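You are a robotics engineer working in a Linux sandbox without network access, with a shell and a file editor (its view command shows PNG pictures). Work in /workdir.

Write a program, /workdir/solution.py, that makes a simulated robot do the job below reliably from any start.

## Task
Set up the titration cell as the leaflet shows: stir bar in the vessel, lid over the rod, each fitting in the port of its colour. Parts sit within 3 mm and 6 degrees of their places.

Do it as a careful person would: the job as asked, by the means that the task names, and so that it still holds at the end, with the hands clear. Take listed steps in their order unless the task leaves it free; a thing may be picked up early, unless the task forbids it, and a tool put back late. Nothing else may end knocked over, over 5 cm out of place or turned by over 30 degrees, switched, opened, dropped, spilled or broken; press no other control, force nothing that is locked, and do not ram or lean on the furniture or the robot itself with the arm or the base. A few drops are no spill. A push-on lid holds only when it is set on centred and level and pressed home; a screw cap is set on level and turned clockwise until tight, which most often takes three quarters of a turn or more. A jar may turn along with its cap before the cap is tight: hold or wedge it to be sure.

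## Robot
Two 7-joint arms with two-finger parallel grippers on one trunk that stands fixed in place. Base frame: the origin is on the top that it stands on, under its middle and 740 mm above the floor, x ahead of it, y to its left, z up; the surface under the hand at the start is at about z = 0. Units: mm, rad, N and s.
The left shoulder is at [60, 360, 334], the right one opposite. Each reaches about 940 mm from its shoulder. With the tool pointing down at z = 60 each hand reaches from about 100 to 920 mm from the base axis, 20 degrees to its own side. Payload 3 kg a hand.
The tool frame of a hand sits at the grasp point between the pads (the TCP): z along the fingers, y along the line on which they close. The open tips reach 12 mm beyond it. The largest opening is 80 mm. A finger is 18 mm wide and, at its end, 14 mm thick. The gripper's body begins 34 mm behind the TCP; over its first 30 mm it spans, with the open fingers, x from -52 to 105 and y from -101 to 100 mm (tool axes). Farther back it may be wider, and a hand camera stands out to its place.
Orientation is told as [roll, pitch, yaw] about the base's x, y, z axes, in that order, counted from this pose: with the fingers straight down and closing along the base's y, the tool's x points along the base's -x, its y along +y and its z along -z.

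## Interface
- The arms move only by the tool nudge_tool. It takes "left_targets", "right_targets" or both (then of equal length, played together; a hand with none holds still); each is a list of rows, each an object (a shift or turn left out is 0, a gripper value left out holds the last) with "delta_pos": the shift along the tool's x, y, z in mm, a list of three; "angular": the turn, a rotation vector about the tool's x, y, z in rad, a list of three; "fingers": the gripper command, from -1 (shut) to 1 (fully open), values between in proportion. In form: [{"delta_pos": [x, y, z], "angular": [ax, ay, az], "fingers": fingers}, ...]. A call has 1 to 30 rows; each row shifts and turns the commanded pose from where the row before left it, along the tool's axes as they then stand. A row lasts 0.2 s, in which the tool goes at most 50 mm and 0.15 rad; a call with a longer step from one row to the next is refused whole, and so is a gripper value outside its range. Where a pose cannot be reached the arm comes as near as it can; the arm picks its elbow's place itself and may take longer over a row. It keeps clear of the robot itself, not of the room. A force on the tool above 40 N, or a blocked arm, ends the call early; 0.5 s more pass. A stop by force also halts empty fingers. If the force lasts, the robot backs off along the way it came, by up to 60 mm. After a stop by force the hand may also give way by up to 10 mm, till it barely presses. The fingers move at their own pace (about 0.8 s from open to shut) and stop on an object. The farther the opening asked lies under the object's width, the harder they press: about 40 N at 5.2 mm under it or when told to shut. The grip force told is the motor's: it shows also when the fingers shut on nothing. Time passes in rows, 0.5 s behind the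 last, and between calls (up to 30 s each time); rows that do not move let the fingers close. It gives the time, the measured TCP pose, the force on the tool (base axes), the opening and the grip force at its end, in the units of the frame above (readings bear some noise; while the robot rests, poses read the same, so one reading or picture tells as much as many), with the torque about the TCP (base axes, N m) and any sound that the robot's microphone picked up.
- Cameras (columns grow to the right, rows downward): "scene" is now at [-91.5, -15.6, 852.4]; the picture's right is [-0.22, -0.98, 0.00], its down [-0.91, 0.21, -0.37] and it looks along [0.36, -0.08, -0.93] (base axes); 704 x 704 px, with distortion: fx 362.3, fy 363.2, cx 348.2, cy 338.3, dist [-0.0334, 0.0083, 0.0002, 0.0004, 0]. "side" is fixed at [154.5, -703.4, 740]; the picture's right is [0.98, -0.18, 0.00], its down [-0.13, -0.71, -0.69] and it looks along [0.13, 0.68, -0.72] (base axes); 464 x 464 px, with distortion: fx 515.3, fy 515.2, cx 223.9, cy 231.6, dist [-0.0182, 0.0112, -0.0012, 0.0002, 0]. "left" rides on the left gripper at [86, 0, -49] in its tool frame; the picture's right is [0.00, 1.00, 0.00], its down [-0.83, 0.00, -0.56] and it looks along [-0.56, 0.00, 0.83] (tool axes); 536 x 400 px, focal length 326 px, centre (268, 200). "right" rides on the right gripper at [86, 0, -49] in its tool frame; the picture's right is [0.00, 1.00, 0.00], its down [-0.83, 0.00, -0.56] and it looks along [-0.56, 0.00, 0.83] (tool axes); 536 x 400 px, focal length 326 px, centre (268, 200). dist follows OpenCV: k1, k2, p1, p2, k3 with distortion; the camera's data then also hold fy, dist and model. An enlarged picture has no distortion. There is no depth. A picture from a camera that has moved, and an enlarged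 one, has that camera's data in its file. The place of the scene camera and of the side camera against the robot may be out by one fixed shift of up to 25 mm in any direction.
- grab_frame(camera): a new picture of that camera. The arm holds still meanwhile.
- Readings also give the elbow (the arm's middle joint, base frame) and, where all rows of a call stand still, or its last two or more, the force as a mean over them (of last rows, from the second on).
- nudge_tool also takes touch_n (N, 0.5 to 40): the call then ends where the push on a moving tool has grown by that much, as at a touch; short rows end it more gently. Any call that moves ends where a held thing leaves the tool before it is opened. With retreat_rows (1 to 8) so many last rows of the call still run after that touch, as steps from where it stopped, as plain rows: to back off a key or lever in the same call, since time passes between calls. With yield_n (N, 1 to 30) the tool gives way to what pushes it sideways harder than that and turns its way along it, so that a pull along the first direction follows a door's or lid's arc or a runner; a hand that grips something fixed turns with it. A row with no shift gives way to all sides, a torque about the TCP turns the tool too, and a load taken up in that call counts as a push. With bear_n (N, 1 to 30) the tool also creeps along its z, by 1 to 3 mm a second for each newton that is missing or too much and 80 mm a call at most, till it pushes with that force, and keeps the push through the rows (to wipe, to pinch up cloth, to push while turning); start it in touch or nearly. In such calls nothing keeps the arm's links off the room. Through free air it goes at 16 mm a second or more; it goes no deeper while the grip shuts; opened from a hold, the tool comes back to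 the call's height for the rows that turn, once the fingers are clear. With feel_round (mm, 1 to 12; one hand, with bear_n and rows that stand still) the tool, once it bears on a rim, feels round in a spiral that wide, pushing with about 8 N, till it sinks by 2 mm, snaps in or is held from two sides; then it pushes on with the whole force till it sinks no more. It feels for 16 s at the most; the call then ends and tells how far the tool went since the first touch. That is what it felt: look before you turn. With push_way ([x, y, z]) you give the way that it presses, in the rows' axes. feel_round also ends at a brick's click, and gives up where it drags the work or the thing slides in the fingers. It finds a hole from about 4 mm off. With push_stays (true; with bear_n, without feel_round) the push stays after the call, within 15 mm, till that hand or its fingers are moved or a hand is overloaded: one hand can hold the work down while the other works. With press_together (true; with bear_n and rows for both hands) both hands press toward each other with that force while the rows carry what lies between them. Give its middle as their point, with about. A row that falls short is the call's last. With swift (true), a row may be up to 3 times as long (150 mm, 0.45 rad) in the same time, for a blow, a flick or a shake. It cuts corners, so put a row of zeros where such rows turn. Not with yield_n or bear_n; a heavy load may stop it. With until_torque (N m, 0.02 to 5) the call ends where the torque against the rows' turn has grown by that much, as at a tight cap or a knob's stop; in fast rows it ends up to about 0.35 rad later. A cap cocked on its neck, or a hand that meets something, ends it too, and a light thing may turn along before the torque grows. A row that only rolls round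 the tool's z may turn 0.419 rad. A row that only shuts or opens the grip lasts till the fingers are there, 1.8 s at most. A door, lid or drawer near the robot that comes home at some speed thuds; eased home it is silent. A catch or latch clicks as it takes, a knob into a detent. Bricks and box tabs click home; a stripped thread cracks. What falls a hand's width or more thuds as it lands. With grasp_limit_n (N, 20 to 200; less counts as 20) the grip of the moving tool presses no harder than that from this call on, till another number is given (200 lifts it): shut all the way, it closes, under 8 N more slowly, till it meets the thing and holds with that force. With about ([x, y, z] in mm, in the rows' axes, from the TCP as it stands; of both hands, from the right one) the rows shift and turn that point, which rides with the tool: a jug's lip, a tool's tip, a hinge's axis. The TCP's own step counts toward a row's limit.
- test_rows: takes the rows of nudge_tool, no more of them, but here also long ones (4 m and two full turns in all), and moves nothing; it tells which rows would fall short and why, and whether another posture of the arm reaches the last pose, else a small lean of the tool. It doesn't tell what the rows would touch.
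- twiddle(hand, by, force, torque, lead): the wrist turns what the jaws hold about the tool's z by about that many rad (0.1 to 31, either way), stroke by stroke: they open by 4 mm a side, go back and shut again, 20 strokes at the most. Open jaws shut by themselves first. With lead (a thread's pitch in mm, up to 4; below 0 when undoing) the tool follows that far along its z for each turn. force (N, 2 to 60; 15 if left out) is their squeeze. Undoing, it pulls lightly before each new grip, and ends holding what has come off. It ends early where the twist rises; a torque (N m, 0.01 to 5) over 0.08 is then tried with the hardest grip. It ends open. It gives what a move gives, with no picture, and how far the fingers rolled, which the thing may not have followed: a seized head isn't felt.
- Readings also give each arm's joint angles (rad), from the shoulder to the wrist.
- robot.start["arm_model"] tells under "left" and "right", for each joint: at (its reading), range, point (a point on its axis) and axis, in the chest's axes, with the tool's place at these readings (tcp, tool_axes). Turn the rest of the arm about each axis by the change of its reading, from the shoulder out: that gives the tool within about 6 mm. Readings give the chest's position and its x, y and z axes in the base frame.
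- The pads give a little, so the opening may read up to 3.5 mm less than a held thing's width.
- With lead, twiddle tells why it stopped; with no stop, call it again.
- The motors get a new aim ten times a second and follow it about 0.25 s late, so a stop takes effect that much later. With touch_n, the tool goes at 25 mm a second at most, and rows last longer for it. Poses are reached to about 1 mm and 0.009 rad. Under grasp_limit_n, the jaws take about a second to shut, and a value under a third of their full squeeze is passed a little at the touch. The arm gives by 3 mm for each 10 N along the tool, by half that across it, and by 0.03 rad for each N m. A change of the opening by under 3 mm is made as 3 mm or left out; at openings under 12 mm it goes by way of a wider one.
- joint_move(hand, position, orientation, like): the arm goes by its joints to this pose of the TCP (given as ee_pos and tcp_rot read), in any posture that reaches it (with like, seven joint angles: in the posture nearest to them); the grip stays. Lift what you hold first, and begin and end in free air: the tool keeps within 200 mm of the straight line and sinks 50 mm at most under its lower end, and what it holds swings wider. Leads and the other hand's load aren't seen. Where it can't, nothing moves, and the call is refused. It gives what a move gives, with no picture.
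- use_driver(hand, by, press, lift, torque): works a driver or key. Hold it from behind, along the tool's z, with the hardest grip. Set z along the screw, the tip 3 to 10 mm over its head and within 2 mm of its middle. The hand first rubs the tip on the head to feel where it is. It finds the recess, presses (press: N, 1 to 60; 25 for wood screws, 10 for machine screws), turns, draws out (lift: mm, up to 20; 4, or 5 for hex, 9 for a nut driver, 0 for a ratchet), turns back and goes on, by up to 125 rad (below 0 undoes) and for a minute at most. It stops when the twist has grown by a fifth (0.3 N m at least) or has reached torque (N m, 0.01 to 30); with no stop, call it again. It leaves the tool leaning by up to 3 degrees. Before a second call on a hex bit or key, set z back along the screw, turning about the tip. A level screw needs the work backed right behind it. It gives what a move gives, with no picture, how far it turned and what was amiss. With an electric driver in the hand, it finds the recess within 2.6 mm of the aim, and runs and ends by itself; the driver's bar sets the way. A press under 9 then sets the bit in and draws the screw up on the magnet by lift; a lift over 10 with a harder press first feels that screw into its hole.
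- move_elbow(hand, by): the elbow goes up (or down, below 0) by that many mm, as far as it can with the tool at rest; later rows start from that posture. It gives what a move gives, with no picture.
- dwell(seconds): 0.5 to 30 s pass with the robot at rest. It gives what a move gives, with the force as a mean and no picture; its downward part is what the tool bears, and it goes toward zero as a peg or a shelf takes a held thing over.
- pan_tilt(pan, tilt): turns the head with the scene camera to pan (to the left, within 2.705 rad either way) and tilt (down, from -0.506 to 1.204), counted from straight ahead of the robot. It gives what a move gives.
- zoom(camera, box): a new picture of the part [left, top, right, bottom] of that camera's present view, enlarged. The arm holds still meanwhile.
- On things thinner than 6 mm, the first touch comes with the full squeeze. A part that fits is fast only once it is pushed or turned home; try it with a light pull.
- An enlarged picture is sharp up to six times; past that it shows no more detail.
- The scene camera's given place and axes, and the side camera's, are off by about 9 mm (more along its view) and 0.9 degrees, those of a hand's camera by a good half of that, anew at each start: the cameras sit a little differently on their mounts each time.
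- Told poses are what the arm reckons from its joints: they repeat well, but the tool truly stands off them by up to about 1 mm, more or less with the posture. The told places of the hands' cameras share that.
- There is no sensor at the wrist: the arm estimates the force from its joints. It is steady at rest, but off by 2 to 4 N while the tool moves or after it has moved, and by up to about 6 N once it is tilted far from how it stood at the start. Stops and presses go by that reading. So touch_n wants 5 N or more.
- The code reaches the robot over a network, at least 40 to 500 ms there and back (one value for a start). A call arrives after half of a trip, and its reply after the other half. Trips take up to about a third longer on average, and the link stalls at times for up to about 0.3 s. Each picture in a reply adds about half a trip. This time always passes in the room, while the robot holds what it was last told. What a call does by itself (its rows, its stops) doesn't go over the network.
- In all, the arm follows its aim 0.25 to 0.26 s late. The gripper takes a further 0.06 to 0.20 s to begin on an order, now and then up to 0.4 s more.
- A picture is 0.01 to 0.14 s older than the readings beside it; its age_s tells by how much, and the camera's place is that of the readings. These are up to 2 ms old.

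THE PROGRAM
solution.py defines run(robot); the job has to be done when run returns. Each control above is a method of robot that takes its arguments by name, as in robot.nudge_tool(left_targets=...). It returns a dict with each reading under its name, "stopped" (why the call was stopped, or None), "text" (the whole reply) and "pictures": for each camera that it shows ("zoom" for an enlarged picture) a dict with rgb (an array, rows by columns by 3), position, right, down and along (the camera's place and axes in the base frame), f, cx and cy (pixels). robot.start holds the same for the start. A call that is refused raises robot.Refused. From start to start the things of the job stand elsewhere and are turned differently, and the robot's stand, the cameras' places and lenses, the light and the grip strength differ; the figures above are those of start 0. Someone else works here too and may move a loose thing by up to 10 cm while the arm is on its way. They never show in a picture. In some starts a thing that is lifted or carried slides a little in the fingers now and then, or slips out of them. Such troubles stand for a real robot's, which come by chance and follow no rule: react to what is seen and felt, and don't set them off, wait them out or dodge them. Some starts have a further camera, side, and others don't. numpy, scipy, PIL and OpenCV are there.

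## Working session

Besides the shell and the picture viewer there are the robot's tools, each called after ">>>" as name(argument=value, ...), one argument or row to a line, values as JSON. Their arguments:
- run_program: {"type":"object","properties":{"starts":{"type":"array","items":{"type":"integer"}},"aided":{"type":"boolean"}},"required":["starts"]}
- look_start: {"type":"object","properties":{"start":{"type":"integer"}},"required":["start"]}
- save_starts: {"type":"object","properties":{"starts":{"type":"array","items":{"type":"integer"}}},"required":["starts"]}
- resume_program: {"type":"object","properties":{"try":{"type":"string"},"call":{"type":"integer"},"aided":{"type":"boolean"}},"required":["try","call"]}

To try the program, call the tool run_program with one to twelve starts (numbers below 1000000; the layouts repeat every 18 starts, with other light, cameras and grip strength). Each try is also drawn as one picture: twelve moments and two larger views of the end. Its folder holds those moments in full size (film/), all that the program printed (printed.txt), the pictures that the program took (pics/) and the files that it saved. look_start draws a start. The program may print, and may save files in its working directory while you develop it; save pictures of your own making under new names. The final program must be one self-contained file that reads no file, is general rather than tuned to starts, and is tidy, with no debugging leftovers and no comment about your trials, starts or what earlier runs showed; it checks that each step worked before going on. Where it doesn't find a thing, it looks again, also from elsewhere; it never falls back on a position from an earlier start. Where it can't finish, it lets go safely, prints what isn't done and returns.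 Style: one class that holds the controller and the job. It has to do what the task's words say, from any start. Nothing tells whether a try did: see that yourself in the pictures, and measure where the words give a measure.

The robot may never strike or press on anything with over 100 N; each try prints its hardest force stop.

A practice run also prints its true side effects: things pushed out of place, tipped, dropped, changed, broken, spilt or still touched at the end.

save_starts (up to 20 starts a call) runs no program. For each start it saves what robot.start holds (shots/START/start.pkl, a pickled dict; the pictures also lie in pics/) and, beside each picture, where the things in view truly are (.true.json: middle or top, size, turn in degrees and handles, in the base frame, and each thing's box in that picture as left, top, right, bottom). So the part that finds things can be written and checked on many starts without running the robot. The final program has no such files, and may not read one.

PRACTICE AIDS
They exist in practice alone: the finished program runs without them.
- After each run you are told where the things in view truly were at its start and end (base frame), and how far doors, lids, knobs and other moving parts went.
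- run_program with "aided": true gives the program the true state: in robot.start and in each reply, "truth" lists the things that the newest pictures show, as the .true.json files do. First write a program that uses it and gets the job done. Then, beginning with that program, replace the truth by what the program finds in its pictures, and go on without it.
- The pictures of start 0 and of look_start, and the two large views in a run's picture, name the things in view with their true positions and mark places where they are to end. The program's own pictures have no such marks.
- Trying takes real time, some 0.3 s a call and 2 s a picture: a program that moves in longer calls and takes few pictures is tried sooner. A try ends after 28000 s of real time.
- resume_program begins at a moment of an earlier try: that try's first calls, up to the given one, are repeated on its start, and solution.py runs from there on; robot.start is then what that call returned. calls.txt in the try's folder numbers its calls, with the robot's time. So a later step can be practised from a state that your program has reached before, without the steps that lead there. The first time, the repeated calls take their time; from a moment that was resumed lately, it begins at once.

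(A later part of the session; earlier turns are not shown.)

```bash
cd /workdir && cat src/b_motion.py
```

```text
    # ---------------------------------------------------------------- kinematics

    @staticmethod
    def links(hand, q):
        """Poses of shoulder, upper arm, elbow, forearm, wrist and tool for each row of joint angles."""
        s = MIRROR[hand]
        q = np.atleast_2d(q) * [s, 1, s, 1, s, 1, s]
        R1 = rz(q[:, 0])
        R3 = R1 @ ry(q[:, 1]) @ rz(q[:, 2])
        R4 = R3 @ ry(q[:, 3])
        R5 = R4 @ rz(q[:, 4])
        R6 = R5 @ ry(q[:, 5])
        shoulder = np.tile([60.0, -360.0 * s, 334.0], (len(q), 1))
        elbow = shoulder + R3 @ [82.5, 0, 316]
        wrist = elbow + R4 @ [-82.5, 0, 384]
        return [Pose(shoulder, R1), Pose(shoulder, R3), Pose(elbow, R4), Pose(wrist, R5), Pose(wrist, R6),
                Pose(wrist + R6 @ [-88, 0, 207], R6 @ rz(q[:, 6]))]

    def tool_at(self, hand, q):
        tool = self.links(hand, q)[-1]
        return Pose(tool.p[0], tool.R[0])

    @staticmethod
    def postures(hand, pose):
        """Joint angles that reach the pose, sampled over the last joint."""
        s = MIRROR[hand]
        q7 = np.arange(LOW[6], HIGH[6], 0.03)
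        R6 = pose.R @ rz(-s * q7)
        reach = pose.p - R6 @ [-88, 0, 207] - [60, -360 * s, 334]
        upper, fore = np.hypot(82.5, 316), np.hypot(82.5, 384)
        found = []
        with np.errstate(invalid="ignore", divide="ignore"):
            q4 = np.arccos(((reach ** 2).sum(1) - upper ** 2 - fore ** 2) / (2 * upper * fore))
            q4 += np.arctan2(82.5, 316) + np.arctan2(82.5, 384)
            v4 = ry(-q4) @ [82.5, 0, 316] + [-82.5, 0, 384]
            v6 = np.einsum("nji,nj->ni", R6, reach)
            roll = np.arcsin(-v6[:, 1] / v4[:, 0])
            for q5 in (roll, np.sign(roll) * np.pi - roll):
                q6 = np.arctan2(v4[:, 0] * np.cos(q5), v4[:, 2]) - np.arctan2(v6[:, 0], v6[:, 2])
                q6 = (q6 + 1.5) % (2 * np.pi) - 1.5
                R3 = R6 @ ry(-q6) @ rz(-q5) @ ry(-q4)
                for g in (1, -1):
                    q1 = np.arctan2(g * R3[:, 1, 2], g * R3[:, 0, 2])
                    q2 = g * np.arccos(np.clip(R3[:, 2, 2], -1, 1))
                    q3 = np.arctan2(g * R3[:, 2, 1], -g * R3[:, 2, 0])
                    found.append(np.stack([s * q1, q2, s * q3, q4, s * q5, q6, q7], 1))
        q = np.concatenate(found)
        return q[((q > LOW + 0.05) & (q < HIGH - 0.05)).all(1)]

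    def follow(self, hand, q, pose):
        """The posture with the least joint motion from q to a nearby pose, or None."""
        s = MIRROR[hand]
        for _ in range(5):
            l1, l3, l4, l5, l6, tool = (Pose(link.p[0], link.R[0]) for link in self.links(hand, q))
            error = np.r_[(pose.p - tool.p) / 300, turn_of(pose.R @ tool.R.T)]
            if np.abs(error).max() < 1e-3:
                return q if ((q > LOW + 0.03) & (q < HIGH - 0.03)).all() else None
            axes = np.array([s * UP, l1.R[:, 1], s * l3.R[:, 2], l4.R[:, 1], s * l5.R[:, 2], l6.R[:, 1],
                             s * tool.R[:, 2]])
            levers = tool.p - np.array([l1.p, l1.p, l1.p, l4.p, l5.p, l5.p, tool.p])
            J = np.c_[np.cross(axes, levers) / 300, axes].T
            q = q + J.T @ np.linalg.solve(J @ J.T + 1e-4 * np.eye(6), error)
        return None

    # ---------------------------------------------------------------- clearances

    @staticmethod
    def placed(frame, balls):
        centres = frame.p[:, None] + balls[:, :3] @ frame.R.transpose(0, 2, 1)
        return np.concatenate([centres, np.broadcast_to(balls[:, 3:], centres.shape[:2] + (1,))], -1)

    @staticmethod
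    def gap_to_solids(balls, solids):
        gap = np.full(len(balls), 1000.0)
        for solid in solids:
            local = (balls[..., :3] - solid.pose.p) @ solid.pose.R
            u = np.abs(local[..., 0]) - solid.half[0] + solid.taper * np.minimum(local[..., 2], solid.top)
            u, v = u / np.hypot(1, solid.taper), np.abs(local[..., 1]) - solid.half[1]
            side = np.hypot(np.maximum(u, 0), np.maximum(v, 0)) + np.minimum(np.maximum(u, v), 0) - solid.radius
            top = local[..., 2] - solid.top
            away = np.hypot(np.maximum(side, 0), np.maximum(top, 0)) + np.minimum(np.maximum(side, top), 0)
            gap = np.minimum(gap, (away - balls[..., 3]).min(1))
        return gap

    @staticmethod
    def gap_to_balls(a, b):
        square = ((a[..., :3] ** 2).sum(-1)[..., None] + (b[..., :3] ** 2).sum(-1)[:, None]
                  - 2 * a[..., :3] @ b[..., :3].transpose(0, 2, 1))
        return (np.sqrt(np.maximum(square, 0)) - a[..., 3:] - b[:, None, :, 3]).min((1, 2))

    def gap_to_walls(self, balls):
        return ((self.walls - balls[..., :2]).min(-1) - balls[..., 3]).min(1)

    def tip_balls(self, opening, load=None):
        """The fingers at this opening and what they hold, in the tool frame."""
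        fingers = np.array([(x, side * (opening / 2 + y), z, r) for side in (-1, 1) for x in (-3, 3)
                            for y, z, r in ((7, 5, 7), (8, -5, 8), (14, -15, 8), (19, -26, 9))])
        if load is None:
            return fingers
        balls = np.array(PARTS[load.name].balls, float)
        return np.r_[fingers, np.c_[load.pose.p + balls[:, :3] @ load.pose.R.T, balls[:, 3]]]

    def arm_balls(self, hand, q):
        frames = self.links(hand, q)
        return [self.placed(frame, balls) for frame, balls in zip(frames, LINK_BALLS + [PALM_BALLS])], frames[-1]

    def slot(self, name):
        return chain(self.at["holder"], upright(PARTS[name].slot, 0, 98))

    def seat(self, name):
        return chain(self.at["stand"], PARTS[name].seat)

    def whereabouts(self, name):
        """Where a thing was last seen or put, or None."""
        if any(load and load.name == name for load in self.load.values()):
            return None
        if name in self.done:
            return self.seat(name)
        if name in FITTINGS and name not in self.loose:
            return self.slot(name) if "holder" in self.at else None
        return self.at.get(name)

    def solids(self, skip=()):
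        solids = [Solid(pose, (97, 210), 8, 270, 0.364) for pose in self.leaflets]
        for name, shapes in SHAPES.items():
            pose = self.whereabouts(name)
            if pose is None or name in skip:
                continue
            if pose.R[2, 2] < 0.9:
                solids.append(Solid(upright(*pose.p[:2]), (0, 0), 60, 2 * pose.p[2] + 5))
            else:
                solids += [solid._replace(pose=chain(pose, solid.pose)) for solid in shapes]
        return solids

    def hand_gaps(self, tool, tips, skip=()):
        """Clearance of the hand from the room and from the robot's fixed parts. The fingers may near `skip`."""
        palm, ends = self.placed(tool, PALM_BALLS), self.placed(tool, tips)
        both = np.concatenate([palm, ends], 1)
        room = np.min([self.gap_to_solids(palm, self.solids()), self.gap_to_solids(ends, self.solids(skip)),
                       self.gap_to_walls(both), (palm[..., 2] - palm[..., 3]).min(1)], 0)
        return room, self.gap_to_solids(both, TRUNK), both

    def gaps(self, hand, q, tips, skip=(), other_q=PARKED):
        """For each posture: clearance from the room, clearance from the robot, height of the hand's lowest point."""
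        parts, tool = self.arm_balls(hand, q)
        room, own, whole_hand = self.hand_gaps(tool, tips, skip)
        arm, outer = np.concatenate(parts[1:5], 1), np.concatenate(parts[3:5] + [whole_hand], 1)
        other = HANDS[hand == "left"]
        other_parts, other_tool = self.arm_balls(other, other_q)
        other_hand = self.placed(other_tool, np.array([(20, y, -55, 115) for y in (-40, 40)]))
        other_arm = np.concatenate(other_parts[:5] + [other_hand], 1)
        room = np.min([room, self.gap_to_solids(arm, self.solids()) - 10, self.gap_to_walls(arm) - 10,
                       (arm[..., 2] - arm[..., 3]).min(1) - 40], 0)
        own = np.min([own, self.gap_to_solids(np.concatenate(parts[3:5], 1), TRUNK),
                      self.gap_to_solids(arm, TRUNK[:1]),
                      self.gap_to_balls(outer, np.concatenate([parts[0], parts[1][:, :2]], 1)),
                      self.gap_to_balls(np.concatenate([arm, whole_hand], 1), other_arm) - 8,
                      self.gap_to_balls(parts[3], other_arm) - 24], 0)
        return room, own, (whole_hand[..., 2] - whole_hand[..., 3]).min(1)

    # ---------------------------------------------------------------- planning

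    @staticmethod
    def crowding(room, own):
        """Cost of small clearances, infinite where they are too small."""
        cost = 2 * np.clip(1 - room / 30, 0, None) ** 2 + np.clip(7 - room, 0, None) + 4 * np.clip((26 - own) / 20, 0, None) ** 2
        return np.where((room < 2) | (own < -8), np.inf, cost)

    def approach(self, hand, pose, tips, skip=(), lift=0):
        """The best way to bring the tool down to the pose from at least `lift` above it, or None."""
        if any(h == hand and np.linalg.norm(pose.p - no.p) < 15 and np.linalg.norm(pose.R - no.R) < 0.15
               for h, no in self.refused):
            return None
        if np.isinf(self.crowding(*self.hand_gaps(Pose(pose.p[None], pose.R[None]), tips, skip)[:2])):
            return None
        q = self.postures(hand, pose)
        margin = np.minimum(q - LOW, HIGH - q)
        cost = (q ** 2) @ [0.05, 0, 0.4, 0, 0.25, 0, 0] + (np.clip(0.35 - margin, 0, None) ** 2).sum(1) * 12
        cost += 3 * np.clip(1.1 - q[:, 3], 0, None)
        order = np.argsort(cost)
        order = order[::len(order) // 40 + 1]
        if not len(order):
            return None
        room, own, lowest = self.gaps(hand, q[order], tips, skip)
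        cost = cost[order] + self.crowding(room, own)
        heights = np.arange(20, max(lift, CRUISE - lowest[0]) + 20, 20)
        for i in np.argsort(cost)[:3]:
            if np.isinf(cost[i]):
                break
            way = [q[order[i]]]
            for height in heights:
                step = self.follow(hand, way[-1], raised(pose, height))
                if step is None or np.abs(step - way[-1]).max() > 0.35:
                    break
                way.append(step)
            crowded = self.crowding(*self.gaps(hand, np.array(way), tips, skip)[:2])
            free = np.argmax(np.r_[crowded > crowded[0] + 2, True]) - 1
            if 20 * free >= lift:
                return Approach(cost[i] + crowded[free] + 0.3 * (len(heights) - free), hand, pose, way[0], way[free])
        return None

    def route(self, hand, goal, clearance):
        """Postures between which the arm can move in straight joint motions to the goal, or None."""
        tips = self.tip_balls(self.reading[hand + "_opening"], self.load[hand])
        start, other_q = self.joints(hand), self.joints(HANDS[hand == "left"])
        ends = np.array([start, goal])
        usual = np.array([clearance, clearance, CRUISE - 12, 0.65])[:, None]

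        def margins(q):
            return np.array([*self.gaps(hand, q, tips, other_q=other_q), -self.links(hand, q)[-1].R[:, 2, 2]])

        lacking = np.maximum(usual - margins(ends) + np.array([3, 3, 8, 0.05])[:, None], 0)

        def free_part(a, b):
            """The free beginning of the straight motion from a to b, and whether that is all of it."""
            q = np.linspace(a, b, int(np.linalg.norm(b - a) / 0.05) + 2)
            near = np.clip(1.3 - 1.5 * np.abs(q[:, None] - ends).max(-1), 0, 1)
            good = (margins(q) > usual - (near * lacking[:, None]).max(-1)).all(0)
            return q[:np.argmin(np.r_[good, False])], good.all()

        def grow(tree, target):
            branch = min(tree, key=lambda nodes: np.linalg.norm(nodes[-1] - target))
            q, whole = free_part(branch[-1], target)
            if whole or len(q) > 4:
                tree.append(branch + [target if whole else q[-3]])
            return whole

        def shortened(path):
            kept = path[:1]
            while len(path) > 1:
                path = path[next(i for i in range(len(path) - 1, 0, -1)
                                 if i == 1 or free_part(path[0], path[i])[1]):]
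                kept.append(path[0])
            return kept

        if free_part(start, goal)[1]:
            return [start, goal]
        found, trees = [], [[[start]], [[goal]]]
        for i in range(600):
            target = start + self.random.uniform(-0.1, 1.1) * (goal - start)
            target[1:6] += self.random.uniform(0, 0.5) * (PARKED - target)[1:6]
            target += self.random.normal(size=7) * self.random.uniform(0, 0.3 + i / 500)
            grow(trees[i % 2], np.clip(target, LOW + 0.1, HIGH - 0.1))
            if grow(trees[1 - i % 2], trees[i % 2][-1][-1]):
                found.append(shortened(trees[0][-1] + trees[1][-1][-2::-1]))
                trees = [[[start]], [[goal]]]
            if found and (len(found) == 5 or i > 150):
                return min(found, key=lambda path: (np.linalg.norm(np.diff(path, axis=0), axis=1) + 0.4).sum())
        return None

    # ---------------------------------------------------------------- moving

    def joints(self, hand):
        return np.array(self.reading[hand + "_joint angles"], float)

    def measured(self, hand):
        return Pose(np.array(self.reading[hand + "_ee_pos"], float),
                    Rotation.from_euler("xyz", self.reading[hand + "_tcp_rot"]).as_matrix() @ DOWN)

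    def travel(self, hand, goal):
        """Moves the arm through free air to a posture."""
        if np.abs(goal - self.joints(hand)).max() < 0.02:
            return
        nodes = self.route(hand, goal, 24) or self.route(hand, goal, 10)
        if not nodes:
            raise Setback(f"the {hand} arm finds no free way")
        while len(nodes) > 1:
            path = self.links(hand, np.linspace(nodes[0], nodes[1], 11))[-1].p
            bow = np.linalg.norm(path - np.linspace(path[0], path[-1], 11), axis=1).max()
            if bow > 120 or path[:, 2].min() < path[[0, -1], 2].min() - 30:
                nodes.insert(1, (nodes[0] + nodes[1]) / 2)
                continue
            leg = np.linspace(nodes.pop(0), nodes[0], 7)
            pose = self.tool_at(hand, nodes[0])
            try:
                self.reading = self.robot.joint_move(
                    hand=hand, position=pose.p.tolist(), like=nodes[0].tolist(),
                    orientation=Rotation.from_matrix(pose.R @ DOWN).as_euler("xyz").tolist())
                arrived = not self.reading["stopped"]
                self.aim[hand] = pose if arrived else self.measured(hand)
            except self.robot.Refused:
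                arrived = all(self.slide(hand, self.tool_at(hand, q)) for q in leg[1:])
            if not arrived:
                raise Setback(f"the {hand} arm was stopped on its way")

    def rows(self, hand, pose, step):
        start = self.aim[hand]
        shift, spin = pose.p - start.p, turn_of(start.R.T @ pose.R)
        n = int(np.clip(np.ceil(max(np.linalg.norm(shift) / step, np.linalg.norm(spin) / 0.1)), 1, 30))
        return [{"delta_pos": (shift / n @ start.R @ turn(spin * i / n)).tolist(), "angular": (spin / n).tolist()}
                for i in range(n)]

    def slide(self, hand, pose, step=25, **guard):
        """Moves the tool in a straight line. Tells whether it got there without being stopped."""
        start = self.aim[hand]
        self.reading = self.robot.nudge_tool(**{hand + "_targets": self.rows(hand, pose, step)}, **guard)
        now, stopped = self.measured(hand), self.reading["stopped"]
        arrived = not stopped and "out of reach" not in self.reading["text"] and np.linalg.norm(now.p - pose.p) < 5
        if stopped and "row's line" in stopped:
            way = pose.p - start.p
            part = np.clip((now.p - start.p) @ way / (way @ way + 1e-9), 0, 1)
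            self.aim[hand] = Pose(start.p + part * way, start.R @ turn(part * turn_of(start.R.T @ pose.R)))
        else:
            self.aim[hand] = pose if arrived else now
        return arrived

    def set_fingers(self, hand, opening):
        self.reading = self.robot.nudge_tool(**{hand + "_targets": [{"fingers": min(opening / 40 - 1, 1.0)}]})
        if self.reading["stopped"]:
            self.aim[hand] = self.measured(hand)
        return self.reading[hand + "_opening"]

    def reach(self, hand, q):
        self.travel(HANDS[hand == "left"], PARKED)
        self.travel(hand, q)
```

```bash
cd /workdir && cat src/c_plan.py src/d_see.py
```

```text
    # ---------------------------------------------------------------- choosing grasps

    @staticmethod
    def turned(pose, count=24):
        return [Pose(pose.p, pose.R @ rz(2 * np.pi * i / count)) for i in range(count)]

    def grasps(self, name, tilt):
        """Tool poses in the part's frame, leaning by `tilt` about the line on which the fingers close."""
        tips = upright(0, 0, PARTS[name].tips + 9 * abs(np.sin(tilt)) + 4 * np.cos(tilt))
        R = ry(tilt) @ DOWN
        return [chain(pose, Pose(-8 * R[:, 2], R)) for pose in self.turned(tips, 4 if name == "stir bar" else 24)]

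    @staticmethod
    def by_its_ends(name, grasp):
        return name == "stir bar" and abs(grasp.R[0, 1]) > 0.7

    def opening(self, name, grasp, slack=0):
        """The width of the part between the fingers, plus some slack."""
        return min(80, (29 if self.by_its_ends(name, grasp) else PARTS[name].width) + slack)

    def goals(self, name, grasp):
        """The poses in which the part may be let go. The fingers cannot follow the stir bar down into the vessel."""
        if name == "stir bar":
            return self.turned(raised(self.seat(name), 81 if self.by_its_ends(name, grasp) else 68), 2)
        return self.turned(self.seat(name), 1 if name == "lid" else 24)

    def ways_down(self, hand, name, grasp, goals, known):
        """Approaches that set the part, held by this grasp, at one of the goals; the best first."""
        tips = self.tip_balls(self.opening(name, grasp, 8))
        skip = {name, "lid", "holder"} | ({"vessel"} if name == "stir bar" else set())
        ways = []
        for goal in goals:
            pose = chain(goal, grasp)
            key = (hand, *np.round(np.r_[pose.p, 50 * pose.R[:, 0]] + 0.123))
            if key not in known:
                known[key] = self.approach(hand, pose, tips, skip, PARTS[name].depth + 25)
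            ways.append(known[key])
        return sorted(filter(None, ways), key=lambda way: way.cost)

    def way_to_take(self, hand, name, pose, grasp):
        tips = self.tip_balls(self.opening(name, grasp, PARTS[name].slack))
        skip = {name, "holder"} if name in FITTINGS else {name}
        way = self.approach(hand, chain(pose, grasp), tips, skip, max(60, PARTS[name].depth + 25))
        return way and way._replace(cost=way.cost + 4 * self.by_its_ends(name, grasp))

    def direct_plan(self, name, pose, tilts):
        """The cheapest plan that both takes the part from the pose and seats it, or None."""
        plans, known = [], {}
        for tilt in tilts:
            if plans and min(plan.cost for plan in plans) < 7 + 12 * abs(tilt):
                break
            for hand, grasp in itertools.product(HANDS, self.grasps(name, tilt)):
                take = self.way_to_take(hand, name, pose, grasp)
                down = take and self.ways_down(hand, name, grasp, self.goals(name, grasp), known)
                if down:
                    effort = 0.15 * np.abs(take.above - self.joints(hand)).sum()
                    plans.append(Plan(take.cost + down[0].cost + effort + 12 * abs(tilt), take, grasp))
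        return min(plans, key=lambda plan: plan.cost, default=None)

    def free_spots(self, height):
        """Empty places on the table, the handiest first."""
        spots = np.array([(x, y, 5.0, 0) for x in range(160, 500, 40) for y in range(-160, 660, 40)])[:, None]
        others = [Solid(other, (0, 0), 20, 50) for other in self.at.values()]
        room = np.minimum.reduce([self.gap_to_solids(spots, self.solids() + others), self.gap_to_walls(spots) - 30,
                                  self.gap_to_solids(spots, TRUNK) - 110])
        merit = np.minimum(room, 90) - 0.1 * np.linalg.norm(spots[:, 0, :3] - self.at["stand"].p, axis=1)
        chosen = []
        for i in np.argsort(-merit):
            spot = upright(*spots[i, 0, :2], height)
            if room[i] > 45 and all(apart(spot, other) > 70 for other in chosen) and self.is_bare(spot):
                chosen.append(spot)
        return chosen[:8]

    def relay_plan(self, name, pose):
        """A plan that only brings the part to a free spot from which it can go on to its seat, or None."""
        takes = []
        for tilt in TILTS:
            if takes and min(take.cost for take in takes) < 3 + 4 * abs(tilt):
                break
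            skews = (0, 0.3, -0.3) if name == "stir bar" and not tilt else (0,)
            for hand, grasp, skew in itertools.product(HANDS, self.grasps(name, tilt), skews):
                if not (skew and self.by_its_ends(name, grasp)):
                    way = self.way_to_take(hand, name, chain(pose, upright(0, 0, 0, skew)), grasp)
                    takes += [Plan(way.cost + 4 * abs(tilt) + 4 * abs(skew), way, grasp)] if way else []
        for take in sorted(takes, key=lambda take: take.cost)[:3]:
            for spot in self.free_spots(pose.p[2]):
                for down in self.ways_down(take.way.hand, name, take.grasp, self.turned(spot), {})[:12:3]:
                    rest = chain(down.pose, inverse(take.grasp))
                    onward = self.direct_plan(name, rest, TILTS[:1])
                    if onward and onward.cost < 14:
                        return take._replace(cost=take.cost + 8 + onward.cost, spot=rest)
        return None

    def plan(self, name):
        pose = self.whereabouts(name)
        plans = [self.direct_plan(name, pose, TILTS[:1] if name == "stir bar" else TILTS[:5])]
        if name not in FITTINGS and (plans[0] is None or plans[0].cost > 13):
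            plans.append(self.relay_plan(name, pose))
        if not any(plans):
            raise Setback(f"no arm can take the {name}")
        return min(filter(None, plans), key=lambda plan: plan.cost)

    def viewpoints(self, hands, point, distance, tilts=(0.0,)):
        """Approaches from which a hand's camera looks at the point, the best first."""
        ways = []
        for hand, tilt, yaw in itertools.product(hands, tilts, np.arange(12) * np.pi / 6):
            R = rz(yaw) @ ry(tilt) @ DOWN
            lens = point - distance * R @ SIGHT
            ray = np.c_[np.linspace(point + 0.15 * (lens - point), lens, 12), np.full(12, 25)][None]
            if self.gap_to_solids(ray, TRUNK + self.solids(SHAPES))[0] < 0:
                continue
            way = self.approach(hand, Pose(lens - R @ LENS, R), self.tip_balls(80))
            if way and way.cost < 5 and self.gap_to_balls(
                    ray, np.concatenate(self.arm_balls(hand, way.q)[0][:3], 1))[0] > 0:
                ways.append(way)
        return sorted(ways, key=lambda way: way.cost + 0.3 * np.abs(way.q - self.joints(way.hand)).sum())

    # ---------------------------------------------------------------- seeing

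    def look(self, hand):
        picture = self.robot.grab_frame(camera=hand)["pictures"][hand]
        axes = np.array([picture["right"], picture["down"], picture["along"]]).T
        lens = Pose(np.array(picture["position"], float), Rotation.from_matrix(axes).as_matrix())
        return View(hand, np.float32(picture["rgb"]) + 10, lens, picture["f"],
                    np.array([picture["cx"], picture["cy"]]) - 0.5, self.measured(hand),
                    self.reading[hand + "_opening"])

    def eye(self, view):
        return nudged(view.lens, self.mount[view.hand])

    def pixels(self, view, points):
        eye = self.eye(view)
        local = (points - eye.p) @ eye.R
        return local[..., :2] / np.maximum(local[..., 2:], 5) * view.f + view.centre

    def shows(self, view, point):
        column, row = self.pixels(view, point) - view.centre
        return abs(column) < 230 and -170 < row < 90

    def members(self, name):
        """The things by whose looks this one is found, with their poses in its frame."""
        if name == "holder":
            return {name: upright(0, 0), **{other: upright(PARTS[other].slot, 0, 98) for other in FITTINGS
                                            if self.in_holder(other)}}
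        if name == "stand" and "lid" in self.done:
            return {other: PARTS[other].seat for other in self.done[2:]}
        if name == "stand" and "vessel" in self.done:
            return {name: upright(0, 0), "vessel": PARTS["vessel"].seat}
        return {name: upright(0, 0)}

    def in_holder(self, name):
        return (name in FITTINGS and name not in self.done and name not in self.loose
                and not any(load and load.name == name for load in self.load.values()))

    def surroundings(self, view, skip):
        """Models and poses of what may hide a thing or lie behind it."""
        fingers = [piece for side in (-1, 1) for piece in
                   drum("unknown", -14, 13, 0, (0, side * (view.opening / 2 + 8)), (10, 8))
                   + drum("unknown", -50, -14, 5, (0, side * (view.opening / 2 + 20)), (10, 16))]
        things = [(fingers, view.tool)]
        poses = {name: self.whereabouts(name) for name in MODELS}
        load = self.load[view.hand]
        if load:
            poses[load.name] = chain(view.tool, load.pose)
        if poses["vessel"] and list(skip) != ["vessel"]:
            things.append((GLASS, poses["vessel"]))
        return things + [(MODELS[name], pose) for name, pose in poses.items() if pose and name not in skip]

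    def render(self, view, things):
        """Paints the slices from the bottom up, at twice the picture's size. Returns the picture of their numbers
        and for each number: the thing, the colour and the rings."""
        pieces = [(-1, 0, np.zeros((2, len(ROUND), 3)), 0)]
        for owner, (model, pose) in enumerate(things):
            pieces += [(owner, piece.colour, pose.p + piece.rings @ pose.R.T, piece.bore) for piece in model]
        owners, colours, rings, bores = map(np.array, zip(*pieces))
        order = np.r_[0, 1 + np.argsort(rings[1:, ..., 2].mean(2).max(1).round(2), kind="stable")]
        image, eye = np.zeros(2 * np.array(view.rgb.shape[:2]), np.uint16), self.eye(view)
        order = order[(order == 0) | ((rings[order] - eye.p) @ eye.R[:, 2] > 5).all((1, 2))]
        for number, flat in enumerate(np.float32(32 * self.pixels(view, rings[order[1:]]) + 8), 1):
            shapes = [cv2.convexHull(flat.reshape(-1, 2))]
            if bores[order[number]]:
                hole = flat + np.float32(1 - bores[order[number]]) * (flat.mean(1, keepdims=True) - flat)
                area, through = cv2.intersectConvexConvex(*map(cv2.convexHull, hole))
                shapes += [through] if area > 0 else []
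            cv2.fillPoly(image, [np.int32(np.round(shape)) for shape in shapes], number, shift=4)
        return image, owners[order], colours[order], rings[order]

    def outline(self, view, subject, others):
        """Points on the subject's visible colour borders: pixel, outward normal, depth, colour inside and outside."""
        image, owners, colours, rings = self.render(view, subject + others)
        shown = np.uint8(np.where((owners < len(subject)) & (colours != UNKNOWN), colours, 0))
        painted, found = shown[image], [np.zeros((0, 6))]
        for colour in np.unique(shown[shown > 0]):
            for contour in cv2.findContours(np.uint8(painted == colour), cv2.RETR_LIST, cv2.CHAIN_APPROX_NONE)[0]:
                line = contour[:, 0].astype(float)
                at, way = (gaussian_filter1d(line, 2, 0, order, mode="wrap")[::5] for order in (0, 1))
                found.append(np.c_[at, way[:, ::-1] * [-1, 1] / (np.hypot(*way.T)[:, None] + 1e-9), line[::5]])
        found = np.concatenate(found)
        found = found[((found[:, :2] > 8) & (found[:, :2] < np.array(image.shape[::-1]) - 9)).all(1)]
        inner, outer = (image[tuple(np.int32(np.round(points.T[::-1])))]
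                        for points in (found[:, 4:], found[:, :2] + 2.5 * found[:, 2:4]))
        keep = (inner > outer) & (colours[inner] != colours[outer]) & (colours[outer] != UNKNOWN)
        at, normal, inner, outer = found[keep, :2] / 2 - 0.25, found[keep, 2:4], inner[keep], outer[keep]
        eye = self.eye(view)
        depths = (rings - eye.p) @ eye.R[:, 2]
        slope = np.c_[(at - view.centre) / view.f, np.ones(len(at))] @ eye.R[2]
        depth = np.clip((rings[..., 2].mean((1, 2))[inner] - eye.p[2]) / np.minimum(slope, -1e-3),
                        depths.min((1, 2))[inner], depths.max((1, 2))[inner])
        return at, normal, np.maximum(depth, 5), colours[inner], colours[outer]

    @staticmethod
    def edges(view, at, normal, contrast, reach):
        """How far along each normal the picture has an edge of that contrast; not a number where it has none."""
        steps = np.arange(-reach - 3, reach + 3.1, 0.5)
        grid = np.float32(at[:, None] + steps[:, None] * normal[:, None])
        profile = cv2.remap(view.rgb, grid, None, cv2.INTER_LINEAR, borderMode=cv2.BORDER_REPLICATE)
        contrast = contrast / (contrast ** 2).sum(1, keepdims=True)
        slope = gaussian_filter1d((profile / profile.mean(1, keepdims=True) @ TONE * contrast[:, None]).sum(-1), 2, 1, 1)
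        peaks = np.where((slope >= np.roll(slope, 1, 1)) & (slope > np.roll(slope, -1, 1)), slope, 0)
        best = np.argmax((peaks * np.exp(-0.5 * (steps / reach) ** 2))[:, 5:-5], 1) + 5
        before, top, after = (slope[np.arange(len(best)), best + k] for k in (-1, 0, 1))
        offset = steps[best] + 0.25 * (before - after) / np.minimum(before - 2 * top + after, -1e-6)
        return np.where(peaks[np.arange(len(best)), best] > 0.035, offset, np.nan)

    def fit(self, views, members, pose, slack, reaches=(8, 5, 3, 3), pivot=None, mount_slack=(0,) * 6):
        """Moves the model until its outline lies on the edges in the views. The slacks tell how far the pose may
        stray, along and about the pivot's axes, and how far the camera may on its mount. Tells the share of the
        outline that is then seen, all colours counting alike."""
        hand, pivot = views[0].hand, pivot or upright(*pose.p)
        held, mount = chain(inverse(pivot), pose), self.mount[hand]
        spread, change = np.r_[slack, mount_slack], np.zeros(12)
        others = [self.surroundings(view, members) for view in views]
        for reach in reaches:
            frame = nudged(pivot, change[:6])
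            subject = [(MODELS[name], chain(chain(frame, held), place)) for name, place in members.items()]
            rows = [np.zeros((0, 15))]
            for view, things in zip(views, others):
                at, normal, depth, inner, outer = self.outline(view, subject, things)
                if len(at):
                    eye, ray = self.eye(view), (at - view.centre) / view.f
                    points = eye.p + np.c_[ray * depth[:, None], depth] @ eye.R.T
                    pull = np.c_[normal, -(normal * ray).sum(1)] @ eye.R.T * (view.f / depth[:, None])
                    rows.append(np.c_[pull @ pivot.R, np.cross(points - frame.p, pull) @ pivot.R,
                                      -pull @ eye.R, -np.cross(points - eye.p, pull) @ eye.R,
                                      self.edges(view, at, normal, TONES[outer] - TONES[inner], reach), inner,
                                      np.maximum(1.2, 0.7 * view.f / depth)])
            rows = np.concatenate(rows)
            seen = np.isfinite(rows[:, 12])
            J, offsets, step = rows[seen, :12], rows[seen, 12], np.zeros(12)
            for scale in reach * np.array([2, 1, 0.5, 0.3, 0.25, 0.25]):
                weights = min(0.5, 25 * len(views) / max(len(J), 1)) / (1 + ((offsets - J @ step) / scale) ** 2)
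                A = (J * spread).T * weights
                step = spread * np.linalg.solve(A @ (J * spread) + np.eye(12), A @ (offsets + J @ change)) - change
            change = change + step
            self.mount[hand] = mount + change[6:]
        hits = np.abs(rows[:, 12] - rows[:, :12] @ step) < rows[:, 14]
        counts = np.bincount(rows[:, 13].astype(int), minlength=UNKNOWN)
        shares = np.bincount(rows[:, 13].astype(int), hits, UNKNOWN) / np.maximum(counts, 1)
        weights = np.minimum(counts, 30)
        return Match(shares @ weights / max(weights.sum(), 18), chain(nudged(pivot, change[:6]), held))

    @staticmethod
    def likeness(view):
        """For each colour, a picture of how well the pixels match it."""
        tones = np.log(cv2.GaussianBlur(view.rgb, (0, 0), 0.7)) @ np.float32(TONE)
        coarse = cv2.blur(tones, (9, 9))[::4, ::4].reshape(-1, 3)
        tones -= np.median(coarse[np.abs(coarse[:, 0] - np.percentile(coarse[:, 0], 92)) < 0.1], 0)
        plain = np.linalg.norm(TONES[:, None, :2] - TONES[:3, :2], axis=2).min(1)
        return [np.clip(1 - np.linalg.norm((tones - tone) * [1, 1, 0.5], axis=2) / max(width, 0.3), 0, 1)
                for tone, width in zip(TONES[:UNKNOWN], plain)]

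    def from_above(self, view, image, z, corner, cell, size, outside=0.0):
        """The image as it falls on a grid of `size` cells on the level z: rows run along x, columns along y."""
        eye = self.eye(view)
        camera = np.array([[view.f, 0, view.centre[0]], [0, view.f, view.centre[1]], [0, 0, 1]])
        grid = np.array([[0, cell, 0], [cell, 0, 0], [*corner, z] - eye.p]).T
        return cv2.warpPerspective(np.float32(image), camera @ eye.R.T @ grid, size[::-1],
                                   flags=cv2.INTER_LINEAR | cv2.WARP_INVERSE_MAP, borderValue=outside)

    def candidates(self, name, view, rest):
        """The most likely places of a thing that lies like `rest`, anywhere on the table in the view."""
        cell, yaws = {"leaflet": (6, 180), "vessel": (2, 1), "stir bar": (2, 24)}.get(name, (3, 72))
        members = self.members(name)
        leaflets = [([piece._replace(colour=UNKNOWN) for piece in MODELS["leaflet"]], pose)
                    for pose in self.leaflets if name != "leaflet"]
        image, _, colours, _ = self.render(view, self.surroundings(view, members) + leaflets)
        hidden = colours[image[::2, ::2]] == UNKNOWN
        likeness = [np.where(hidden, 0.2, image) for image in self.likeness(view)]
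        loops = []
        for member, place in members.items():
            for piece in PROBES[member]:
                ring = piece.rings[0][np.r_[:len(ROUND), 0]]
                run = np.r_[0, np.cumsum(np.linalg.norm(np.diff(ring, axis=0), axis=1))]
                ring = np.array([np.interp(np.linspace(0, run[-1], 17)[1:], run, axis) for axis in ring.T]).T
                loops.append((piece.colour, rest.p[2] * UP + (place.p + ring @ place.R.T) @ rest.R.T))
        border = int(max(np.hypot(*ring.T[:2]).max() for _, ring in loops) / cell) + 2
        corner = np.array([-20, -820.0])
        size = tuple(np.int32((self.walls + 150 * (name == "leaflet") - corner) / cell))
        maps = [self.from_above(view, likeness[colour], ring[:, 2].mean(), corner - border * cell, cell,
                                (size[0] + 2 * border, size[1] + 2 * border), 0.2) for colour, ring in loops]
        best, best_yaw = np.zeros(size, np.float32), np.zeros(size)
        for yaw in np.arange(yaws) * 2 * np.pi / yaws:
            score = np.ones(size, np.float32)
            for grid, (_, ring) in zip(maps, loops):
                cells = np.int32(np.round(ring @ rz(yaw)[:2].T / cell)) + border
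                score *= 0.03 + sum(grid[i:i + size[0], j:j + size[1]] for i, j in cells) / len(cells)
            best_yaw[score > best] = yaw
            best = np.maximum(best, score)
        found = []
        for _ in range(4):
            i, j = np.unravel_index(np.argmax(best), size)
            place = upright(*(corner + cell * np.array([i, j])), rest.p[2], best_yaw[i, j])
            found.append(Match(best[i, j] ** (1 / len(loops)), Pose(place.p, place.R @ rest.R)))
            cv2.circle(best, (int(j), int(i)), border // 2, 0, -1)
        return found
```

```bash
cd /workdir && cat src/e_job.py dev/build.py dev/log.py dev/tw.py dev/aided.py
```

```text
    # ---------------------------------------------------------------- finding things

    def sweep(self, near):
        """Yields views of the table from above, beginning near a point; then once more from other places."""
        for start, distance, tilts in ((170, 480, (0.5, 0.25)), (60, 340, (0.25, 0.0))):
            points = [np.array([x, y, 0.0]) for x in np.arange(start, self.walls[0] - 200, 250)
                      for y in np.arange(start - 350, self.walls[1] - 40, 300)]
            for point in sorted(points, key=lambda point: np.linalg.norm(point - near)):
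                view = self.look_at(point, distance, tilts)
                if view:
                    yield view

    def look_at(self, point, distance, tilts=(0.0, 0.25)):
        ways = self.viewpoints([hand for hand in HANDS if not self.load[hand]], point, distance, tilts)
        if not ways:
            return None
        self.reach(ways[0].hand, ways[0].q)
        return self.look(ways[0].hand)

    def survey(self):
        for hand in HANDS:
            self.travel(hand, PARKED)
        room = [self.look(hand) for hand in HANDS]
        self.map_room(room)
        views = list(itertools.islice(self.sweep(np.array([200.0, 0, 0])), 8))
        for name in THINGS:
            for view in views:
                self.sight(name, view)
        for hand in HANDS:
            self.calibrate(hand)

    def calibrate(self, hand):
        centre = raised(self.at["stand"], 25).p
        near, far = (self.viewpoints([hand], centre, distance, tilts) for distance, tilts in ((220, (0.0,)), (300, (0.3,))))
        ways = []
        for pool in (near, far, near, far, near):
            if pool:
                ways.append(max(pool, key=lambda way: min(
                    [np.linalg.norm(way.pose.R - other.pose.R) for other in ways], default=0) - 0.15 * way.cost))
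        views = []
        for way in sorted(ways, key=lambda way: way.q[6]):
            self.reach(hand, way.q)
            views.append(self.look(hand))
        self.fit_mount(hand, views)

    def search(self, name):
        last = self.whereabouts(name)
        near = last.p if last else self.at["stand"].p
        view = self.look_at(near, 330)
        if not any(view and self.sight(name, view) for view in itertools.chain([view], self.sweep(near))):
            raise Setback(f"the {name} is nowhere to be seen")

    # ---------------------------------------------------------------- handling

    def close_in(self, way, hover, target):
        """Comes down to `hover` above a working pose, which `target` finds anew in a view before and after.
        Returns that pose, or None if it is no longer about where it was planned."""
        try:
            self.reach(way.hand, way.above)
        except Setback:
            self.refused.append((way.hand, way.pose))
            raise
        pose = way.pose
        for last in (False, True):
            view = self.look(way.hand)
            if last or self.shows(view, way.pose.p):
                pose = target(view)
            if pose is None or apart(pose, way.pose) > 7 or np.linalg.norm(pose.R - way.pose.R) > 0.25:
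                self.withdraw(way)
                return None
            if not self.slide(way.hand, raised(pose, hover), 5 if last else 25):
                self.refused.append((way.hand, way.pose))
                self.withdraw(way)
                raise Setback(f"the {way.hand} hand met something")
        return pose

    def withdraw(self, way):
        """Lifts the tool straight up to the height from which the approach began."""
        height = self.tool_at(way.hand, way.above).p[2] - self.aim[way.hand].p[2]
        if height > 3:
            self.slide(way.hand, raised(self.aim[way.hand], height), 15)

    def take(self, name):
        """Grips the part and lifts it. Returns the hand, and the free spot to bring it to if there is need."""
        _, way, grasp, spot = self.plan(name)
        hand, wide = way.hand, self.opening(name, grasp, PARTS[name].slack)
        offset = chain(inverse(self.whereabouts(name)), way.pose)
        self.set_fingers(hand, wide)
        found = []

        def target(view):
            found.append(self.sight(name, view))
            return chain(self.whereabouts(name), offset) if found[-1] else None

        pose = self.close_in(way, 60, target)
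        if pose is None:
            if not found[-1]:
                self.search(name)
            raise Setback(f"the {name} is not where it was")
        if not self.slide(hand, pose, 5, touch_n=TOUCH):
            self.refused.append((hand, way.pose))
            self.withdraw(way)
            raise Setback(f"the fingers met something beside the {name}")
        if abs(self.set_fingers(hand, 0) - self.opening(name, grasp)) > 3.5:
            self.set_fingers(hand, wide)
            self.withdraw(way)
            raise Setback(f"the grip on the {name} failed")
        self.load[hand] = Load(name, inverse(grasp))
        self.withdraw(way)
        self.check_load(hand, self.look(hand))
        return hand, spot

    def put(self, hand, spot=None):
        """Sets the held part into its seat, or down at a free spot, and lets go."""
        name, part = self.load[hand].name, PARTS[self.load[hand].name]
        grasp = inverse(self.load[hand].pose)
        ways = self.ways_down(hand, name, grasp, [spot] if spot else self.goals(name, grasp), {})
        if not ways:
            raise Setback(f"the {hand} arm cannot set the {name} down")
        way = ways[0]
        twist = chain(inverse(spot or self.seat(name)), chain(way.pose, inverse(grasp)))

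        def target(view):
            self.check_load(hand, view)
            if spot or self.sight("stand", view):
                return chain(chain(spot or self.seat(name), twist), inverse(self.load[hand].pose))
            return None

        pose = self.close_in(way, part.depth + 12, target)
        if pose is None:
            raise Setback(f"the place for the {name} is not where it was")
        dropped = name == "stir bar"
        for _ in range(3):
            self.slide(hand, raised(pose, 0 if dropped else -6), 4, touch_n=TOUCH)
            if self.measured(hand).p[2] - pose.p[2] < 2.5:
                break
        else:
            self.refused.append((hand, way.pose))
            self.withdraw(way)
            raise Setback(f"the {name} does not go down into its place")
        self.set_fingers(hand, self.opening(name, grasp, 6 if dropped else 9))
        self.load[hand] = None
        if spot:
            self.at[name] = spot
        else:
            self.done.append(name)
        self.slide(hand, raised(self.aim[hand], 60), 10)
        self.confirm(name, self.look(hand))
        self.withdraw(way)

    def install(self, name):
        hand = next((hand for hand in HANDS if self.load[hand]), None)
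        self.put(*((hand,) if hand else self.take(name)))

    def run(self):
        self.survey()
        for name in PARTS:
            for _ in range(8):
                try:
                    self.install(name)
                except Setback as setback:
                    print(f"{name}: {setback}")
                if name in self.done:
                    break
            else:
                break
        for hand in HANDS:
            self.travel(hand, PARKED)
        print("not done:", [name for name in PARTS if name not in self.done])
import sys
mode=sys.argv[1]
R=lambda *f:''.join(open('/workdir/'+x).read() for x in f)
core=('src/a_head.py','src/b_motion.py','src/c_plan.py')
if mode=='aided': s=R(*core,'src/e_job.py','dev/tw.py','dev/aided.py','dev/log.py')
if mode=='dev': s=R(*core,'src/d_see.py','src/e_job.py','dev/tw.py','dev/watch.py','dev/log.py')
if mode=='final': s=R(*core,'src/d_see.py','src/e_job.py')+'\n\ndef run(robot):\n    TitrationCell(robot).run()\n'
open('/workdir/solution.py','w').write(s); compile(s,'s','exec'); print(len(s.splitlines()),'lines')

import pickle, time, traceback, copy
np.set_printoptions(precision=2, suppress=True, linewidth=200)
class Tap:
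    """dev: logs every call"""
    def __init__(s, robot):
        s.r = robot; s.start = robot.start; s.Refused = robot.Refused; s.log = []; s.cell = None; s.truth = robot.start.get('truth'); s.t = 0
    def __getattr__(s, n):
        f = getattr(s.r, n)
        def g(**k):
            import sys
            fr = sys._getframe(1); st = []
            while fr and len(st) < 8: st.append(fr.f_code.co_name); fr = fr.f_back
            e = dict(call=n, args=k, stack=st, cpu=time.process_time()); s.log.append(e)
            try: r = f(**k)
            except s.Refused as x: e['refused'] = str(x); print('REFUSED', n, str(x)[:200]); raise
            e['reply'] = {a: b for a, b in r.items() if a != 'pictures'}
            s.t = r.get('t', s.t); e['t'] = s.t
            if r.get('truth') is not None: s.truth = r['truth']
            if r.get('pictures'):
                p = dict(next(iter(r['pictures'].values()))); p['png'] = cv2.imencode('.png', p.pop('rgb'))[1]; e['pic'] = p
                c = s.cell
                e['state'] = plain({a: b for a, b in vars(c).items() if a in ('aim','load','mount','walls','leaflets','at','lid_play','loose','done','current','origin')})
                e['state']['reading'] = {a: b for a, b in c.reading.items() if a not in ('pictures', 'arm_model')}
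            return r
        return g
def plain(x):
    if isinstance(x, tuple) and hasattr(x, '_fields'): return ('NT', type(x).__name__, [plain(v) for v in x])
    if isinstance(x, dict): return {k: plain(v) for k, v in x.items()}
    if isinstance(x, list): return [plain(v) for v in x]
    return copy.deepcopy(x)
def run(robot):
    tap = Tap(robot); cell = tap.cell = DEV(tap)
    try: cell.run()
    except Exception: traceback.print_exc(); print(traceback.format_exc()[-1500:])
    pickle.dump(tap.log, open('log.pkl', 'wb'))
    print('t', tap.t, 'calls', len(tap.log), 'pics', sum('pic' in e for e in tap.log), 'cpu %.0f' % time.process_time())
# truth helpers
TN={'cell stand':'stand','titration vessel':'vessel','long stir bar':'stir bar','cell lid':'lid','electrode sleeve':'sleeve','port stopper':'stopper','glass electrode':'electrode','fitting holder':'holder'}
def tname(t): return TN.get(t['name'],t['name'])
def tpose(t):
    n=tname(t); yaw=np.radians(t['yaw']); c=np.array(t['centre'],float); f=t['foot_top_z'][0]
    if n=='stand': c=c+rz(yaw)@[0,-12.5,0]
    if n=='lid': c=c+rz(yaw)@[0,-15,0]
    if n=='leaflet': yaw+=np.pi/2
    if n=='stir bar': f=f+5
    if n in FITTINGS: f=f+PARTS[n].depth
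    return upright(c[0],c[1],f,yaw)
KEEP={0:(418,-525),1:(418,-225),2:(418,-525),3:(418,-425),4:(418,-125),5:(418,-525),6:(418,-425),7:(368,-475),8:(418,-425),9:(418,-125),10:(418,-425),11:(418,-425),12:(418,-325),13:(418,-475),14:(418,-325),15:(418,-225),16:(368,-475),17:(418,-425)}
LEAF={0:(580,-74,-87),1:(613,223,-88),2:(599,-128,-91),3:(618,78,-92),4:(619,394,-91),5:(622,-50,-90),6:(582,-35,-95),7:(565,-38,-92),8:(593,116,-84),9:(622,350,-90),10:(620,94,-90),11:(606,3,-86),12:(615,149,-90),13:(603,83,-89),14:(622,150,-90),15:(622,250,-90),16:(518,-104,-96),17:(596,51,-88)}
def room_of(s):
    k=KEEP[s%18]; l=LEAF[s%18]
    return np.array([k[0]+312.,k[1]+1075.]),[upright(l[0],l[1],0,np.radians(l[2]+90)),upright(k[0]+204,k[1]-165)]

THINGS = ("stand", "holder", "vessel", "stir bar", "lid")
class DEV(TitrationCell):
    def is_bare(s, pose): return True
    def look(s, hand):
        r = s.robot.grab_frame(camera=hand); return dict(r['pictures'][hand], truth={tname(t): t for t in r['truth']}, all=r['truth'])
    def shows(s, view, p):
        v = np.array([view['right'], view['down'], view['along']]) @ (p - view['position']); u = v[:2] / v[2] * 326
        return abs(u[0]) < 230 and -170 < u[1] < 90
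    def map_room(s, views):
        t = [t for t in s.robot.start['truth'] + views[0]['all'] + views[1]['all'] if t['name'] == 'leaflet']
        k = min(range(18), key=lambda k: min(np.hypot(x['centre'][0] - LEAF[k][0], x['centre'][1] - LEAF[k][1]) for x in t))
        s.walls, s.leaflets = room_of(k); print('layout', k)
    def fit_mount(s, hand, views): print('calib', hand, len(views))
    def sight(s, name, view):
        if name in FITTINGS and name not in s.loose:
            if name not in view['truth']: return False
            name = 'holder'
        t = view['truth'].get(name)
        if t is None: return False
        new, old = tpose(t), s.at.get(name)
        if old is not None and apart(new, old) > 3: print('MOVED', name, old.p, new.p, 't', s.robot.t)
        if t['tilt'] > 5 and name != 'stir bar': print('TILTED', t)
        if old is not None and name in PARTS: new = min(s.turned(new, {'lid': 1, 'stir bar': 2}.get(name, 360)), key=lambda p: np.linalg.norm(p.R - old.R))
        if name == 'stand' and 'lid' in s.done and 'lid' in view['truth']:
            s.lid_play = chain(inverse(new), raised(tpose(view['truth']['lid']), -102))
        s.at[name] = new
        return True
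    def check_load(s, hand, view):
        name = s.load[hand].name; t = view['truth'].get(name)
        if s.reading[hand + '_opening'] < PARTS[name].width - 4:
            print('DROPPED', name, t, 't', s.robot.t); s.load[hand] = None; s.dropped(hand, name)
        if t:
            exp = chain(s.measured(hand), s.load[hand].pose); d = tpose(t).p - exp.p
            if np.abs(d).max() > 2.2 or (t['tilt'] + 22) % 45 - 22 > 2:
                print('SLID', name, d, 'tilt', t['tilt'], 'open', s.reading[hand + '_opening'], 't', s.robot.t)
                s.load[hand] = Load(name, chain(inverse(s.measured(hand)), Pose(exp.p + d, exp.R)))
    def dropped(s, hand, name):
        s.set_fingers(hand, 80); p = s.aim[hand].p * [1, 1, 0]
        for q in (p, s.at.get(name, s.at['holder']).p):
            v = s.look_at(q, 400); print('   after', v and v['truth'].get(name))
        if name in FITTINGS: raise RuntimeError('fitting dropped')
        s.search(name); raise Setback('dropped')
    def confirm(s, name, view):
        t = view['truth'].get(name)
        if name in s.done:
            s.sight('stand', view)
            if t is None: print('unseen', name); return
            d = tpose(t).p - s.seat(name).p
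            if np.abs(d).max() > 1.8 or t['tilt'] > 2 or name == 'stir bar': print('seated', name, d, t['tilt'], t['yaw'] - np.degrees(yaw_of(s.at['stand'])))
        else: print('relayed', name); s.sight(name, view)
```

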